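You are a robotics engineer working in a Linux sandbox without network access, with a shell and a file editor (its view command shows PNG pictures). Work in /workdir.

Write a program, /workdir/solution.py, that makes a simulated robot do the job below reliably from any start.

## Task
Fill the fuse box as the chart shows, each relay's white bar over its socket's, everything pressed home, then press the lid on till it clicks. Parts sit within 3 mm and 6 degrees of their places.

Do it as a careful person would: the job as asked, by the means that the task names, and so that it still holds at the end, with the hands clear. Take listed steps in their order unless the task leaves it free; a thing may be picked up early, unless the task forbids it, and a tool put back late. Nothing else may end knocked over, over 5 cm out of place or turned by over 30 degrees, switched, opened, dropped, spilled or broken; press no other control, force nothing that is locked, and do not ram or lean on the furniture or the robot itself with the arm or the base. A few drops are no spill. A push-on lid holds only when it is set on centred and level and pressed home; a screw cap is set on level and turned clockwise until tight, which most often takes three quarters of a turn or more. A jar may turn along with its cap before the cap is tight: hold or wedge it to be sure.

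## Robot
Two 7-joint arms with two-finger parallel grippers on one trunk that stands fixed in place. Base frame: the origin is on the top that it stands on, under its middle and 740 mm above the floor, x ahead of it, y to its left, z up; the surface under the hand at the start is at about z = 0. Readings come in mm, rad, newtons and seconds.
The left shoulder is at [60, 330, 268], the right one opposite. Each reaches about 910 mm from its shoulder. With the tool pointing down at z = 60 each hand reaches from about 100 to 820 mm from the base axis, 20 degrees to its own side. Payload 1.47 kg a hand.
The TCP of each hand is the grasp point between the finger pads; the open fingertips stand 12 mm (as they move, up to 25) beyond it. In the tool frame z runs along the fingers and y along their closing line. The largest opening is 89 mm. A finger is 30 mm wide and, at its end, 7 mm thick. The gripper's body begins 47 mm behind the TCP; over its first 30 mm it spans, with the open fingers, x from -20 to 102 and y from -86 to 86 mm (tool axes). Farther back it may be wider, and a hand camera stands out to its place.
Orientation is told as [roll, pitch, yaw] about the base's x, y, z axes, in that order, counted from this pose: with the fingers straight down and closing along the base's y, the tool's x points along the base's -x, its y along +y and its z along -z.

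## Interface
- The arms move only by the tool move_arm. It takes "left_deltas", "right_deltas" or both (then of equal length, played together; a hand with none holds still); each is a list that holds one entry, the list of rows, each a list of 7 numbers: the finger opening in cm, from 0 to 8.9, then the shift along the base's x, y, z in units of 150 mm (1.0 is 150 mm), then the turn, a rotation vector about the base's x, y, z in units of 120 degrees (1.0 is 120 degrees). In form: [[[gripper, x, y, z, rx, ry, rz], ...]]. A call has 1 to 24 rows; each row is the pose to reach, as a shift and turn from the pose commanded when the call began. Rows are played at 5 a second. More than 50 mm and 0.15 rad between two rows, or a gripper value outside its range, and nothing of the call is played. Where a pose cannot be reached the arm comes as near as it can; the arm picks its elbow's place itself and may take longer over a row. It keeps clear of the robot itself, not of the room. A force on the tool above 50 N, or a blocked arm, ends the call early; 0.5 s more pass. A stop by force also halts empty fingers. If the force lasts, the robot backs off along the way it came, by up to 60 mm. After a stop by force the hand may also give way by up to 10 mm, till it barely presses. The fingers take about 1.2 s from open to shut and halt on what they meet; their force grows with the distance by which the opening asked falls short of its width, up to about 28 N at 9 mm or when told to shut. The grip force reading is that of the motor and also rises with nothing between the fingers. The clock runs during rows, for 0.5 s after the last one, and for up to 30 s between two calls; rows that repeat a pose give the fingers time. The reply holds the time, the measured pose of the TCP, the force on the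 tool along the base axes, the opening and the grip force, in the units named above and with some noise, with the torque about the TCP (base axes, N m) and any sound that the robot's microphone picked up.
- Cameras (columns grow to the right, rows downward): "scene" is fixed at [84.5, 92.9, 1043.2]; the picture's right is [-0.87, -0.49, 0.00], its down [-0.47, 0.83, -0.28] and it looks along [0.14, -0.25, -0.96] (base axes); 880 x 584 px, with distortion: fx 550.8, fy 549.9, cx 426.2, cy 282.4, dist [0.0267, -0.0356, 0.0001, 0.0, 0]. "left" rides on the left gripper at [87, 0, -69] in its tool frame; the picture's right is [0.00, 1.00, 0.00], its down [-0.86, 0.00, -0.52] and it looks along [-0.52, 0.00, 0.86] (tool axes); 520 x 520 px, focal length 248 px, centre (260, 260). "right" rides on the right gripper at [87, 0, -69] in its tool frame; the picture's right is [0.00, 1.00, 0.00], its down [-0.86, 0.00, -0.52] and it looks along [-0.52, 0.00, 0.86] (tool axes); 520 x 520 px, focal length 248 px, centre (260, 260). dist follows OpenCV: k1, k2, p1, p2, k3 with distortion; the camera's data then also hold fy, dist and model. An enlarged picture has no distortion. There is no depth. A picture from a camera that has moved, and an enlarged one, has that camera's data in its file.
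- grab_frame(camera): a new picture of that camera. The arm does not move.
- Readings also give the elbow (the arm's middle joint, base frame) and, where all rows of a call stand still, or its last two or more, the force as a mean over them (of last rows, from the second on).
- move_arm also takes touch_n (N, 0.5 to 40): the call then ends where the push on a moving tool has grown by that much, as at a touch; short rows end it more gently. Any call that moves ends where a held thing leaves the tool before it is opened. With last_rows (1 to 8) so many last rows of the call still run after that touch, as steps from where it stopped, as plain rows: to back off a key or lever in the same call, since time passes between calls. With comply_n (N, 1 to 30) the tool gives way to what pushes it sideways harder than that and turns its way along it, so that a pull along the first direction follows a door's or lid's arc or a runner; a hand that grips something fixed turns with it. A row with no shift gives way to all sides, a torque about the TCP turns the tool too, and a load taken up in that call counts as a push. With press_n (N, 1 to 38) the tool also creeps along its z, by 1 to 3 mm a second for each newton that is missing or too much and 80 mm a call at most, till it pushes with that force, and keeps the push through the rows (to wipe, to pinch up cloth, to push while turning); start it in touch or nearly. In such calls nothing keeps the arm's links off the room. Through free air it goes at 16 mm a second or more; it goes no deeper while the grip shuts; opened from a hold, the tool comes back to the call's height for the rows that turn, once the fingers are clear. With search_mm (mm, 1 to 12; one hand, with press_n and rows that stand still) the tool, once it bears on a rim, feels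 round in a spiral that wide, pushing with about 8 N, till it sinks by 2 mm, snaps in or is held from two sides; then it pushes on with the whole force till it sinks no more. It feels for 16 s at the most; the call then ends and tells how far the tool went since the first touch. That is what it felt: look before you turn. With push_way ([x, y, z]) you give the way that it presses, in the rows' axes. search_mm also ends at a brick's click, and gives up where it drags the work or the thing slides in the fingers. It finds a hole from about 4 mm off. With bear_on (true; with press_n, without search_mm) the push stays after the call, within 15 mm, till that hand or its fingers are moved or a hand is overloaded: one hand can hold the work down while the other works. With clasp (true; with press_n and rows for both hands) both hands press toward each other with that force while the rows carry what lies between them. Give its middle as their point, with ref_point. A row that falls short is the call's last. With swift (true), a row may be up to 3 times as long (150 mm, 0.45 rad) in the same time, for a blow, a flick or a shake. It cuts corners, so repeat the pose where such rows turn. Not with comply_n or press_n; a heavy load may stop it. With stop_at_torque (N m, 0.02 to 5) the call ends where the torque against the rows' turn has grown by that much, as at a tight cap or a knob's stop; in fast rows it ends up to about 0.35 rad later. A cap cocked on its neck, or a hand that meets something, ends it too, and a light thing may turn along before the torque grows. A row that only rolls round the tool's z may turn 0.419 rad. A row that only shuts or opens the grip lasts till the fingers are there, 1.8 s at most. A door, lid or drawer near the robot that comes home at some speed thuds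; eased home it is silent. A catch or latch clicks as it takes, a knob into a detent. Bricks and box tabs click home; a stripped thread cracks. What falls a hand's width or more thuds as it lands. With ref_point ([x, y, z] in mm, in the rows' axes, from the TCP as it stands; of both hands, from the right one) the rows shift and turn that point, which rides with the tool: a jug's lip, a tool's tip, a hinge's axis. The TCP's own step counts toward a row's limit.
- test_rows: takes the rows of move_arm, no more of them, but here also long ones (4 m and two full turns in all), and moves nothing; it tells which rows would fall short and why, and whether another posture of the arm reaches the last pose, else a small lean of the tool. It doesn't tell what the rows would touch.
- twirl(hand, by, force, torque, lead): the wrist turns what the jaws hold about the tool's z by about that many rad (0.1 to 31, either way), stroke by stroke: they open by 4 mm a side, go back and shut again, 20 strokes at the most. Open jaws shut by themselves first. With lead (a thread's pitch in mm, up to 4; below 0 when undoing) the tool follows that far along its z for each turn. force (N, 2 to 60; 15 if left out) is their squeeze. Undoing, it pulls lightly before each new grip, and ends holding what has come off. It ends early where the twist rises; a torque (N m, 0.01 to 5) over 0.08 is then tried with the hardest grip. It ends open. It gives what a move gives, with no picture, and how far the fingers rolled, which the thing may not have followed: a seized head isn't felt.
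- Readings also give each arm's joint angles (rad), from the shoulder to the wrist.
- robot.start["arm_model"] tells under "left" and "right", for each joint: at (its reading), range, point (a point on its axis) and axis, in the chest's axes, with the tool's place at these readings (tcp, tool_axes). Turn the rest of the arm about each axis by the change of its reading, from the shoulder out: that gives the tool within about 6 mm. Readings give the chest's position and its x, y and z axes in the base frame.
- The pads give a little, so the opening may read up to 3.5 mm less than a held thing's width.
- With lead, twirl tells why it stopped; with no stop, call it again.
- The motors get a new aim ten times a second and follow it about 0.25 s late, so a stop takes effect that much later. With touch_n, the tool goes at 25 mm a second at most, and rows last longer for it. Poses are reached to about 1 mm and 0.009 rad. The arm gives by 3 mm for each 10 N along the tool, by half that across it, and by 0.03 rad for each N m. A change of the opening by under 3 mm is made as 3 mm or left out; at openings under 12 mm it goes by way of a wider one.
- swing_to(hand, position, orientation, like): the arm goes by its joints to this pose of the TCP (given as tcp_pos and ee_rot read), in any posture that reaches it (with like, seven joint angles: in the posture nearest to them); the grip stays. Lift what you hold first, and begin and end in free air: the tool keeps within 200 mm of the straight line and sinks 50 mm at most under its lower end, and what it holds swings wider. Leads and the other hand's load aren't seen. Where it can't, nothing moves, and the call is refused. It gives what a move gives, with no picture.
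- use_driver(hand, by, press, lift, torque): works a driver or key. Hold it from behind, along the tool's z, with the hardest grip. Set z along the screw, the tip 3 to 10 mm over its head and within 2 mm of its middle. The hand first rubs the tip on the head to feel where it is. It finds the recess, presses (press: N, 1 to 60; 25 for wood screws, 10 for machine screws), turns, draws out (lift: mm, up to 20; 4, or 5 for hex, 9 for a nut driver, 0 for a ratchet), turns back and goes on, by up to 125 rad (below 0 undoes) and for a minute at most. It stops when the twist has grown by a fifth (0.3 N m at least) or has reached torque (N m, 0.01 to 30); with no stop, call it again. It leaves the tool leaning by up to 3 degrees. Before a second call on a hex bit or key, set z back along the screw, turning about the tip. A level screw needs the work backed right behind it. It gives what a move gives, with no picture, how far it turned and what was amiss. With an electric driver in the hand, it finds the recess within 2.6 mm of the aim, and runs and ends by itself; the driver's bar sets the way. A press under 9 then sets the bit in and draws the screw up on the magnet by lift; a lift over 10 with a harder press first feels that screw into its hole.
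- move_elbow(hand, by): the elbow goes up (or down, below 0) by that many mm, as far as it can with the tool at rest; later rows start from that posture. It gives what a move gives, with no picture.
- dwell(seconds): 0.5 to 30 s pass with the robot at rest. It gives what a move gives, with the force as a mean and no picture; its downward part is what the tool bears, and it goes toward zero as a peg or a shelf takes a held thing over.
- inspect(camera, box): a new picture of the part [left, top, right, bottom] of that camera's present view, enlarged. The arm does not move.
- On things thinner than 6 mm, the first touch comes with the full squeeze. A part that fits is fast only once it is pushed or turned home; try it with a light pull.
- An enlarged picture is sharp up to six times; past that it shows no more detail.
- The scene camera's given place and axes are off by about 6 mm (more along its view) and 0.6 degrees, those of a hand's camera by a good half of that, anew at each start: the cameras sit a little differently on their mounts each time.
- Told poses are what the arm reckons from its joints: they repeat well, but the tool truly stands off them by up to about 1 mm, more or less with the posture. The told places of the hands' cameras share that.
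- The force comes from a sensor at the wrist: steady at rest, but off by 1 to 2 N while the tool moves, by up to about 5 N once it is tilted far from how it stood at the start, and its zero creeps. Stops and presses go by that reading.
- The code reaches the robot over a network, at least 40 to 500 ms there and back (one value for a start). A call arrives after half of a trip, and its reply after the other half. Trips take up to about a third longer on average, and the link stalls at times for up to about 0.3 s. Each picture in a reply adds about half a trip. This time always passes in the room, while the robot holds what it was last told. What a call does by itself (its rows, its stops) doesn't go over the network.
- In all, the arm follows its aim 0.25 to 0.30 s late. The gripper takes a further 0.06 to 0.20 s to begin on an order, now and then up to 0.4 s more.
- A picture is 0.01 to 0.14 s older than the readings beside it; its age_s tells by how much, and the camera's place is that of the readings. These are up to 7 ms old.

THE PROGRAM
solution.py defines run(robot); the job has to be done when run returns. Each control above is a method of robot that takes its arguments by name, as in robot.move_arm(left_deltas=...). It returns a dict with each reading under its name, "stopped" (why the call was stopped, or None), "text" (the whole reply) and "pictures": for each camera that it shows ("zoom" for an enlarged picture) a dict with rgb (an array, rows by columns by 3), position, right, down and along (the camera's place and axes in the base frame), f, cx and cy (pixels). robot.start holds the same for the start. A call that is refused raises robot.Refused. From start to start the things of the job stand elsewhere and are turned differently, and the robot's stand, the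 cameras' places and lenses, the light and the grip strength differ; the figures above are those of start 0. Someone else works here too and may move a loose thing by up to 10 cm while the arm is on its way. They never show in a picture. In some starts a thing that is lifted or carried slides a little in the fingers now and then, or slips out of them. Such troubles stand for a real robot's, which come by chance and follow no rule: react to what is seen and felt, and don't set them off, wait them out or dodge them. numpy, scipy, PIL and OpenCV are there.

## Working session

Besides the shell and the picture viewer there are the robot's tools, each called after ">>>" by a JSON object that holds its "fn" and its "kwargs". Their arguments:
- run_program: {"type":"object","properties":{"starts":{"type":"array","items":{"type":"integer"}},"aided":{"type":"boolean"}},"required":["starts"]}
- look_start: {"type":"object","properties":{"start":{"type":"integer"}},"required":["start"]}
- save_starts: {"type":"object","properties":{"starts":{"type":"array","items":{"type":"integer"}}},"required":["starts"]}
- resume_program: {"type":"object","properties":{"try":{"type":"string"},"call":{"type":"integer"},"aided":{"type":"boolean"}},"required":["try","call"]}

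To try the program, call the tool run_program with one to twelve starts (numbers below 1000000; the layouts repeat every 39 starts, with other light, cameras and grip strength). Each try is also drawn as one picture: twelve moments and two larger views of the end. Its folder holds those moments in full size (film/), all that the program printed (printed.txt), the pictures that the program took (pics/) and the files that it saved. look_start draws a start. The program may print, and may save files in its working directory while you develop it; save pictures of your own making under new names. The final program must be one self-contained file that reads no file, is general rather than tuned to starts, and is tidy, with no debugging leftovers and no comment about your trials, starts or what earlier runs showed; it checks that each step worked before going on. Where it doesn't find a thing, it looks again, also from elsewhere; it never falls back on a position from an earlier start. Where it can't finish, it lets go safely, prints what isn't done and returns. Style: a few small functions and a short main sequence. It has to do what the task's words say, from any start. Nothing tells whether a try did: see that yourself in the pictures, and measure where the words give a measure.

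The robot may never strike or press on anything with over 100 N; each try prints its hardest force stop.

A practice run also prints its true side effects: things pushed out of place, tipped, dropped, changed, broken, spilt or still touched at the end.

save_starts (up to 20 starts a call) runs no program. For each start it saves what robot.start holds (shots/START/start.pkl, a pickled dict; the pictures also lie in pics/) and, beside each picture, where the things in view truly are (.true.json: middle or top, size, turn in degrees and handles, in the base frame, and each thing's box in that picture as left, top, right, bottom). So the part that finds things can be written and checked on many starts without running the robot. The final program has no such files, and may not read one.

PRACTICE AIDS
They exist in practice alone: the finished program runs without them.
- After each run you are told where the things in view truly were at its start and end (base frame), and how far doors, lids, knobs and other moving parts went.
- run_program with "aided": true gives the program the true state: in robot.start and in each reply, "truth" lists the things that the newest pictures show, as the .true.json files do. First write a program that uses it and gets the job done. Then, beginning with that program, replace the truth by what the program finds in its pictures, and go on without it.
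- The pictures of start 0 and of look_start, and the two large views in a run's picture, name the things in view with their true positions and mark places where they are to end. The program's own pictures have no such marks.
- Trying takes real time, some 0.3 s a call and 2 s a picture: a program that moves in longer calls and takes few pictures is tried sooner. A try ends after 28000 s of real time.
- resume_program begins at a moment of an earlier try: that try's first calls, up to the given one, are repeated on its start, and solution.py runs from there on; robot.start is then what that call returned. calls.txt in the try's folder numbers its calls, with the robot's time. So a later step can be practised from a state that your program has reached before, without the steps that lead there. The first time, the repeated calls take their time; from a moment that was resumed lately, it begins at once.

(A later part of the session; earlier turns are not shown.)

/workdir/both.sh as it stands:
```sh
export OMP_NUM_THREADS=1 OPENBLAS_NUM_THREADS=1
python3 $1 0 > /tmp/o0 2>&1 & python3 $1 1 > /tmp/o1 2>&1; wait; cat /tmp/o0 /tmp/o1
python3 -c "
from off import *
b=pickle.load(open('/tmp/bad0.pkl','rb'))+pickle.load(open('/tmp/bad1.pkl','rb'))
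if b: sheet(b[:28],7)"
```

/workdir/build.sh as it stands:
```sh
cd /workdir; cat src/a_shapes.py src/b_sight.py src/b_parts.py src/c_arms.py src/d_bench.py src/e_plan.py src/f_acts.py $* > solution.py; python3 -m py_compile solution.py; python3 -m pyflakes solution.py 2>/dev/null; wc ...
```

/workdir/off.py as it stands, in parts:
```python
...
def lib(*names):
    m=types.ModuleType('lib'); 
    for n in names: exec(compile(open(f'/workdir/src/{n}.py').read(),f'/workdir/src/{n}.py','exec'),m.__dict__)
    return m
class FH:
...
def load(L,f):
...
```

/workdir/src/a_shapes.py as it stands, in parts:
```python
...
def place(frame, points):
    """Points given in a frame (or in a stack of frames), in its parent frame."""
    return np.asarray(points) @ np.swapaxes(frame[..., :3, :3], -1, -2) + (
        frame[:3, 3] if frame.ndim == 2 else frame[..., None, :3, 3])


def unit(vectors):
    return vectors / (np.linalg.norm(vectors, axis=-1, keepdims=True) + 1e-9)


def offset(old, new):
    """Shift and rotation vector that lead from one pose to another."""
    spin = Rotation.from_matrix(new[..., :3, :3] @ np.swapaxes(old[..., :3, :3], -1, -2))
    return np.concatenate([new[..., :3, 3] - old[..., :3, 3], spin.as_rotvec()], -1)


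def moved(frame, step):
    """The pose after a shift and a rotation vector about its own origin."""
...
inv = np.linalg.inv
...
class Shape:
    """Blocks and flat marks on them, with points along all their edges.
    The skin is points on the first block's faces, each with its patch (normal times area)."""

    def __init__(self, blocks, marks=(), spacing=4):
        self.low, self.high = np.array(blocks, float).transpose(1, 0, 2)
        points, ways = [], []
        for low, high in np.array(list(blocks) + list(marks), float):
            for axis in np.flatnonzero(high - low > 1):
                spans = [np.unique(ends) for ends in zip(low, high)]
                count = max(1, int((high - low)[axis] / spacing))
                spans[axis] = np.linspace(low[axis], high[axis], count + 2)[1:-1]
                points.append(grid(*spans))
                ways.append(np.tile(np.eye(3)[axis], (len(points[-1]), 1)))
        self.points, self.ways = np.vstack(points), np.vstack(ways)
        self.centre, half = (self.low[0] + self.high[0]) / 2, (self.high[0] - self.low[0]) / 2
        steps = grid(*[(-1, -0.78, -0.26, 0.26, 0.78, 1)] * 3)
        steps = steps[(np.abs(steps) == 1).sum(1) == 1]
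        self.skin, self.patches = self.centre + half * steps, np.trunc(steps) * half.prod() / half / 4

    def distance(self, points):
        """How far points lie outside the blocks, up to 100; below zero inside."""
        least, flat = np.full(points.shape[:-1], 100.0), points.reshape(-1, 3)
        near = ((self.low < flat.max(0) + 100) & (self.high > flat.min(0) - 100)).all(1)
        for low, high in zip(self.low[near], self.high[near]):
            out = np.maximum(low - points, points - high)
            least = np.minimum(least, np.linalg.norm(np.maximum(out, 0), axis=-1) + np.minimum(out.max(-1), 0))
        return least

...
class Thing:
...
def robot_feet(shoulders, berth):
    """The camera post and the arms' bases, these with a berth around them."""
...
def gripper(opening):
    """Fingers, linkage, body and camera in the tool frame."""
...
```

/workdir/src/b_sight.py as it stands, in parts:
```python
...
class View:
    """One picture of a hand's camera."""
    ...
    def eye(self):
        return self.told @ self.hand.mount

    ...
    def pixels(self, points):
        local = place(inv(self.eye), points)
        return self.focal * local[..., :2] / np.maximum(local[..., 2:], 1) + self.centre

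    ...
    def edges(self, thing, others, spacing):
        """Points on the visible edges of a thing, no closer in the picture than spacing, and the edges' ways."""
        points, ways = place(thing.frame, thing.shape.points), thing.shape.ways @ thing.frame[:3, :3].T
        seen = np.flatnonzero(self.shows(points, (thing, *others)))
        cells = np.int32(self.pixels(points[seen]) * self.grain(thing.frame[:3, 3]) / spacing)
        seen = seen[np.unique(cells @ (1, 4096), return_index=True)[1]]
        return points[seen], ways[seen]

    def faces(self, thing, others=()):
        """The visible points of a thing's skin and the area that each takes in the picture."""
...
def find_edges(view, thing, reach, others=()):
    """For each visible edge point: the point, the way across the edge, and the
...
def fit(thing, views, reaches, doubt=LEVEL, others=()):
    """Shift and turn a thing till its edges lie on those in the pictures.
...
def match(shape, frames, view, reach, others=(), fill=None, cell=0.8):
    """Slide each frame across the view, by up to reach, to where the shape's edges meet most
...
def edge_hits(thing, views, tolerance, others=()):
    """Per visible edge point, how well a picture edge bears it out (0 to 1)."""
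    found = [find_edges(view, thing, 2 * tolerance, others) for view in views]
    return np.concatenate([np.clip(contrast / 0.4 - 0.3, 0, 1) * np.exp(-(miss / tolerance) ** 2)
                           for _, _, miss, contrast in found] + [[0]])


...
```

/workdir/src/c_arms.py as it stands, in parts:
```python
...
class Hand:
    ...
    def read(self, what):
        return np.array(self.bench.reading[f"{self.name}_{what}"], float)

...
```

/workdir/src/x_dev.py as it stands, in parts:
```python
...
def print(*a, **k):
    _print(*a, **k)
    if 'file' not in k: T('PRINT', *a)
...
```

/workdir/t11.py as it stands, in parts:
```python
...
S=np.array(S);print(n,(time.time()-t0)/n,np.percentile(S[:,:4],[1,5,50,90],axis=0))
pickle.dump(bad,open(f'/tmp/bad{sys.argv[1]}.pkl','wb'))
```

View /workdir/v/a.jpg

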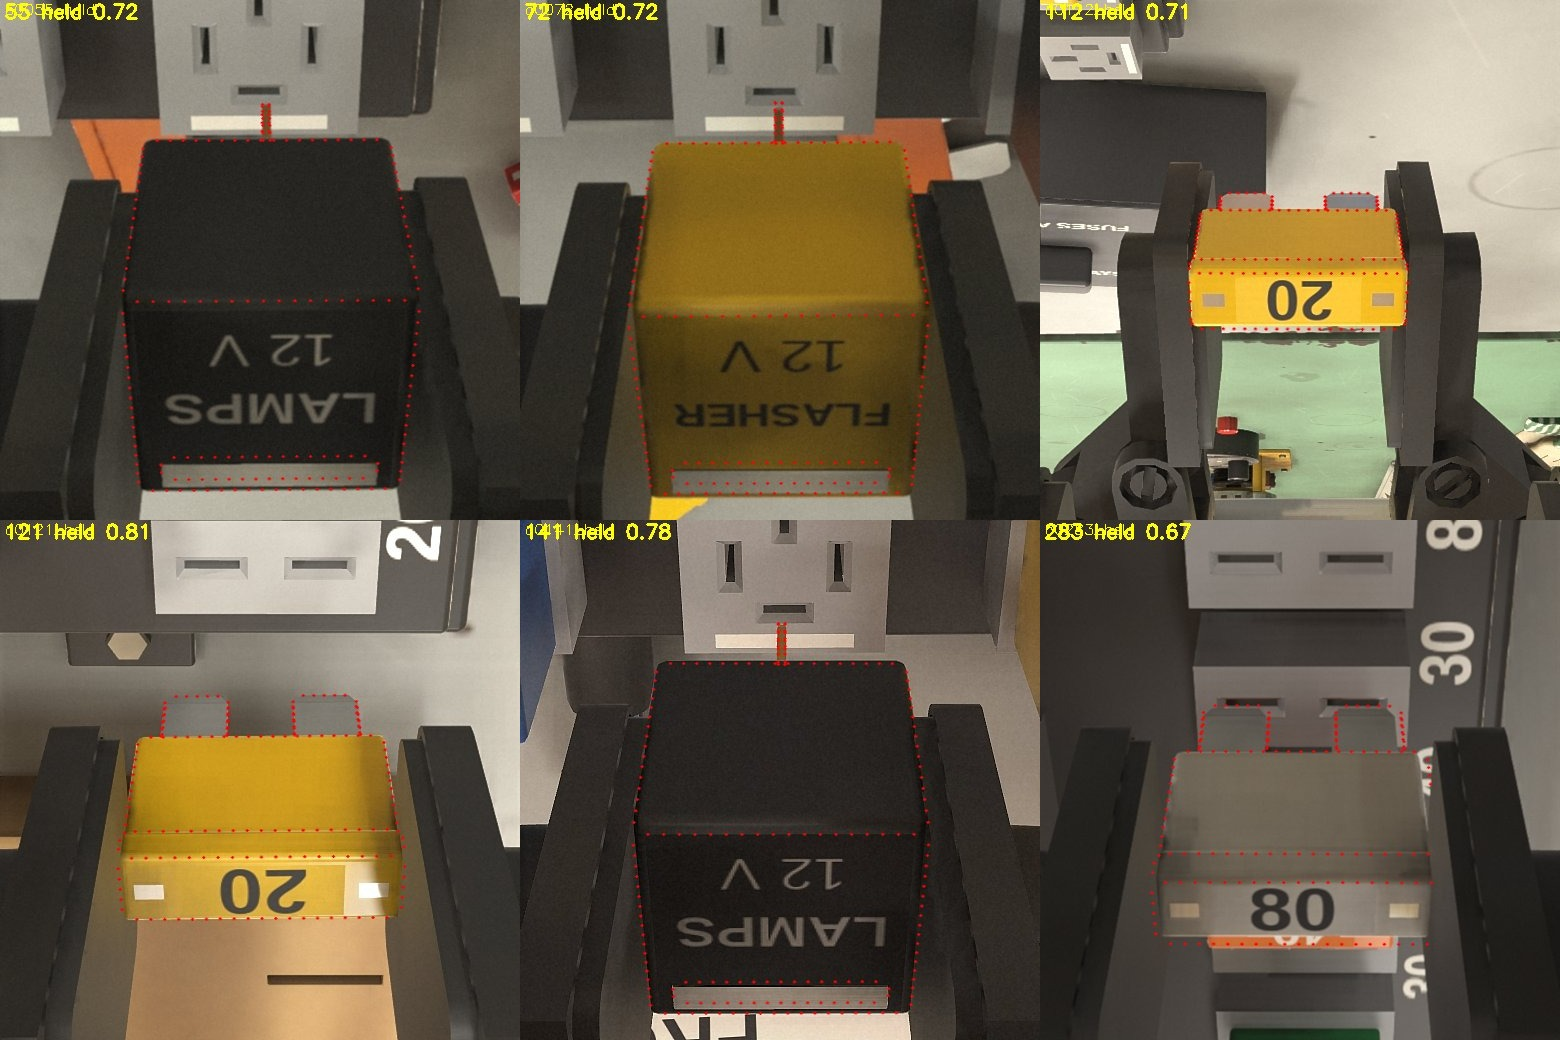

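```bash
cd /workdir; python3 - <<'E'
def sub(f,a,b):
    s=open(f).read(); assert a in s,(f,a); open(f,'w').write(s.replace(a,b))
f='src/a_shapes.py'
sub(f,'''    """Blocks and flat marks on them, with points along all their edges.
    The skin is points on the first block's faces, each with its patch (normal times area)."""

    def __init__(self, blocks, marks=(), spacing=4):
        self.low, self.high = np.array(blocks, float).transpose(1, 0, 2)
        points, ways = [], []
        for low, high in np.array(list(blocks) + list(marks), float):
''','''    """Blocks and flat marks on them, with points along all their edges; the first blocks may be rounded.
    The skin is points on the first block's faces, each with its patch (normal times area)."""

    def __init__(self, blocks, marks=(), spacing=4, radii=()):
        self.low, self.high = np.array(blocks, float).transpose(1, 0, 2)
        points, ways, bevels = [], [], []
        for (low, high), radius in itertools.zip_longest(np.array([*blocks, *marks], float), radii, fillvalue=0):
''')
sub(f,'''        self.points, self.ways = np.vstack(points), np.vstack(ways)
''','''                bevels.append(radius * np.sign(2 * points[-1] - low - high) * (1 - ways[-1]))
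        self.points, self.ways, self.bevels = map(np.vstack, (points, ways, bevels))
''')
sub(f,'''    def distance(self, points):
        """How far points lie''','''    def outline(self, chosen, eye):
        """Where the chosen edge points show from an eye, given the rounding."""
        points, bevels = self.points[chosen], self.bevels[chosen]
        across = unit(np.cross(points - eye, self.ways[chosen])) * np.sign(bevels)
        grazed = np.abs(across.sum(1, keepdims=True)) > 1
        return points + bevels * (np.where(grazed, np.abs(across), 0.5 ** 0.5) - 1)

    def distance(self, points):
        """How far points lie''')
sub('src/b_sight.py','''        return points[seen], ways[seen]

    def faces''','''        return place(thing.frame, thing.shape.outline(seen, place(inv(thing.frame), self.eye[:3, 3]))), ways[seen]

    def faces''')
E
cat >> off.py <<'E'

def kept(L,f):
    k=pickle.load(open(f,'rb')); h=FH('x'); h.mount=k['mount']; h.grey=k['grey']
    v=L.View.__new__(L.View); v.rgb=np.float32(k['rgb']); v.hand=h; v.told=k['told']; v.focal=k['focal']; v.centre=k['centre']
    v.covers=[L.Thing(L.gripper(round(k['open'][1])),k['tools'][1]),L.robot_feet([(60,330,268),(60,-330,268)],0),L.Thing(L.gripper(round(k['open'][0])),v.told@L.inv(L.CAMERA))]
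    v.tag=f.split('/')[-2][:11].replace('start','')+' '+f[-8:-4]
    return k,v
def draw2(L,v,t,others=(),crop=None,size=520):
    im=cv2.resize(np.uint8(v.rgb[:,:,::-1]),(1040,1040),interpolation=cv2.INTER_CUBIC); p=(v.pixels(v.edges(t,others,1)[0])+.5)*2-.5
    for x,y in p: cv2.circle(im,(int(x*16),int(y*16)),20,(0,0,255),-1,cv2.LINE_AA,4)
    c=(p.max(0)+p.min(0))/2; r=int(np.ptp(p,axis=0).max()/2+25); im=cv2.getRectSubPix(im,(2*r,2*r),tuple(map(float,c))); im=cv2.resize(im,(size,size),interpolation=cv2.INTER_AREA)
    cv2.putText(im,getattr(v,'tag',''),(4,14),0,0.5,(0,255,255),1); return im
E
cat > t14.py <<'E'
from off import *
from scipy.optimize import least_squares
L=lib('a_shapes','b_sight','b_parts','c_arms')
B,M=L.block,L.mark
def relay(p): return L.Shape([B(0,0,p['h'],p['h'],p['z0'],p['top'])]+[B(*pin,-11.7,0) for pin in L.PINS],[M(p['bx'],0,p['bhx'],p['bhy'],p['top']+p['bz'])],1.5,[p['r']])
def fuse(p): return L.Shape([B(0,0,p['hx'],p['hy'],0,p['top']-.5),B(0,0,p['Hx'],p['Hy'],p['z1'],p['top'])]+[B(0,s*p['by'],.4,p['bw'],p['bl'],0) for s in(1,-1)],[],1.5,[p['r'],p['R']])
isf=sys.argv[1]=='1'
P=dict(hx=3.5,hy=14.4,Hx=4.45,Hy=14.6,z1=17.5,top=21.6,by=8.2,bw=4.1,bl=-12.7,r=.8,R=.8) if isf else dict(h=14,z0=0,top=25,bx=10.2,bhx=1.8,bhy=11.3,bz=.2,r=1.5)
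sig=dict(h=.03,hy=.05,Hy=.05,z0=.1)
make=fuse if isf else relay
D=[]
for f in sorted(glob.glob('runs/012_*/k*.pkl')):
    k,v=kept(L,f)
    if 'held' not in k or k['fuse']!=isf or f.endswith('start7/k0283.pkl'): continue
    tool=k['tools'][0 if k['own'] else 1]; D.append([v,tool@k['held'],tool@k['held'],k])
D=D[::2] if isf else D
names=list(P); x0=np.array([P[n] for n in names],float); x=x0.copy()
for it in range(4):
    sh=make(dict(zip(names,x))); C=[]
    for d in D:
        v=d[0]; t=L.Thing(sh,d[1])
        if it==0: t=L.match(sh,[d[1]],v,4,cell=.5)[0]
        L.fit(t,[v],(1.5,1,.7),np.array([5,5,5,.01,.01,.01])); d[1]=t.frame
        pts=L.place(t.frame,sh.points); allp=L.place(t.frame,sh.outline(np.arange(len(pts)),L.place(L.inv(t.frame),v.eye[:3,3])))
        p,a,m,c=L.find_edges(v,t,.7); idx=np.linalg.norm(p[:,None]-allp,axis=2).argmin(1)
        C.append((idx,p+a*m[:,None],a,np.clip(c/.5-.3,0,1)))
    def shape_like(xx):
        s=make(dict(zip(names,xx)))
        return s
    def res(z):
        s=shape_like(z[:len(x)]); out=[(z[:len(x)]-x0)/[sig.get(n,1) for n in names]*.15]
        if len(s.points)!=len(sh.points): s=sh
        for i,(d,(idx,tg,a,w)) in enumerate(zip(D,C)):
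            fr=L.moved(d[1],z[len(x)+6*i:][:6]*[1,1,1,.02,.02,.02]); q=L.place(fr,s.outline(idx,L.place(L.inv(fr),d[0].eye[:3,3])))
            out+=[((q-tg)*a).sum(1)*w*.5,L.offset(d[2],fr)/[3,3,3,.012,.012,.012]*.15]
        return np.concatenate(out)
    r=least_squares(res,np.r_[x,np.zeros(6*len(D))],loss='cauchy',f_scale=.1,max_nfev=12); x=r.x[:len(x)]
    for i,d in enumerate(D): d[1]=L.moved(d[1],r.x[len(x)+6*i:][:6]*[1,1,1,.02,.02,.02])
    print({n:round(float(a),2) for n,a in zip(names,x)},round(r.cost,2))
sh=make(dict(zip(names,x))); ims=[]
for d in D[:12]:
    t=L.fit(L.Thing(sh,d[1]),[d[0]],(1,.7,.5),L.FREE); tool=d[3]['tools'][0 if d[3]['own'] else 1]
    print(d[0].tag,d[3]['own'],L.offset(L.inv(tool)@d[2],L.inv(tool)@t.frame)*[1,1,1,57,57,57],L.edge_hits(t,[d[0]],.3).mean().round(2)); ims.append(draw2(L,d[0],t,size=400))
pickle.dump(ims[:4],open(f'/tmp/bad{sys.argv[1]}.pkl','wb'))
E
sed -i 's/sheet(b\[:28\],7)/sheet(b[:28],7 if b[0].shape[0]<300 else 4)/' both.sh; sh both.sh t14.py
```

```text
{'h': 14.0, 'z0': -0.02, 'top': 25.06, 'bx': 10.21, 'bhx': 1.8, 'bhy': 11.34, 'bz': 0.72, 'r': 0.54} 1.92
{'h': 13.92, 'z0': -0.19, 'top': 25.16, 'bx': 10.19, 'bhx': 1.78, 'bhy': 11.25, 'bz': 0.69, 'r': 0.56} 1.94
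{'h': 14.04, 'z0': 0.0, 'top': 25.12, 'bx': 10.18, 'bhx': 1.78, 'bhy': 11.23, 'bz': 0.53, 'r': 0.68} 1.56
{'h': 13.8, 'z0': -0.02, 'top': 25.48, 'bx': 10.16, 'bhx': 1.78, 'bhy': 11.05, 'bz': 0.66, 'r': 0.52} 1.34
012_1 0067 True [0.69 0.36 0.38 0.61 1.42 0.36] 0.95
012_1 0084 True [0.7  0.41 0.62 0.69 0.37 0.21] 0.96
012_1 0102 False [ 2.75  0.67  0.03 -0.01 -0.25 -0.5 ] 0.89
012_1 0110 True [ 0.54  0.44  1.39 -0.15 -0.44 -0.45] 0.86
012_1 0128 True [-0.27  0.98 -0.51 -0.53 -1.66  0.19] 0.78
012_3 0055 True [ 0.52  0.5   0.68  0.41  1.33 -0.03] 0.89
012_3 0072 True [-0.02 -0.28  0.14  0.61  0.16  0.05] 0.91
012_7 0059 True [ 0.06 -0.16 -0.12  0.57  0.98  0.59] 0.82
012_7 0076 True [ 0.95  0.43  0.22  0.07  1.14 -0.05] 0.87
012_7 0108 True [ 0.44 -0.87  0.76 -0.05  1.29 -0.07] 0.87
012_7 0141 True [ 0.78 -0.45  0.25  0.28  0.91  0.36] 0.87
{'hx': 3.59, 'hy': 14.4, 'Hx': 4.5, 'Hy': 14.6, 'z1': 17.5, 'top': 21.61, 'by': 8.2, 'bw': 4.07, 'bl': -12.6, 'r': 0.8, 'R': 0.84} 4.01
{'hx': 3.75, 'hy': 14.41, 'Hx': 4.54, 'Hy': 14.51, 'z1': 17.43, 'top': 21.55, 'by': 8.21, 'bw': 4.06, 'bl': -12.64, 'r': 0.95, 'R': 0.84} 2.81
{'hx': 3.7, 'hy': 14.44, 'Hx': 4.5, 'Hy': 14.44, 'z1': 17.55, 'top': 21.62, 'by': 8.21, 'bw': 4.06, 'bl': -12.57, 'r': 0.96, 'R': 0.74} 2.97
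{'hx': 3.66, 'hy': 14.4, 'Hx': 4.48, 'Hy': 14.6, 'z1': 17.53, 'top': 21.63, 'by': 8.2, 'bw': 4.06, 'bl': -12.58, 'r': 0.93, 'R': 0.73} 3.08
012_1 0147 False [-1.39  0.98 -0.75  0.08 -0.33 -0.28] 0.9
012_1 0175 False [-0.87 -0.57 -2.58  0.2  -0.77 -0.15] 0.75
012_1 0236 False [-1.77  1.52 -0.55  0.02 -0.18 -0.1 ] 0.85
012_1 0265 False [ 1.34  0.73 -0.59 -0.38 -0.07  0.09] 0.65
012_1 0305 True [ 0.03  0.45 -0.75  0.54  0.41  0.07] 0.91
012_1 0333 True [0.02 0.42 0.22 0.7  0.16 0.59] 0.84
012_1 0361 True [-0.3   0.43  0.01  0.51  0.01  0.17] 0.9
012_1 0389 True [-0.19  0.7  -0.01  0.3   0.25  0.1 ] 0.89
012_1 0468 False [ 0.4   0.23 -0.98  0.38 -0.63 -0.15] 0.85
012_1 0506 True [-0.55  1.41  0.29  0.03 -0.36  0.29] 0.86
012_3 0121 True [-0.12 -0.03  1.34  0.1  -0.27  0.01] 0.84
012_3 0149 True [-0.45  0.16 -0.98 -0.03  0.09  0.12] 0.88
```

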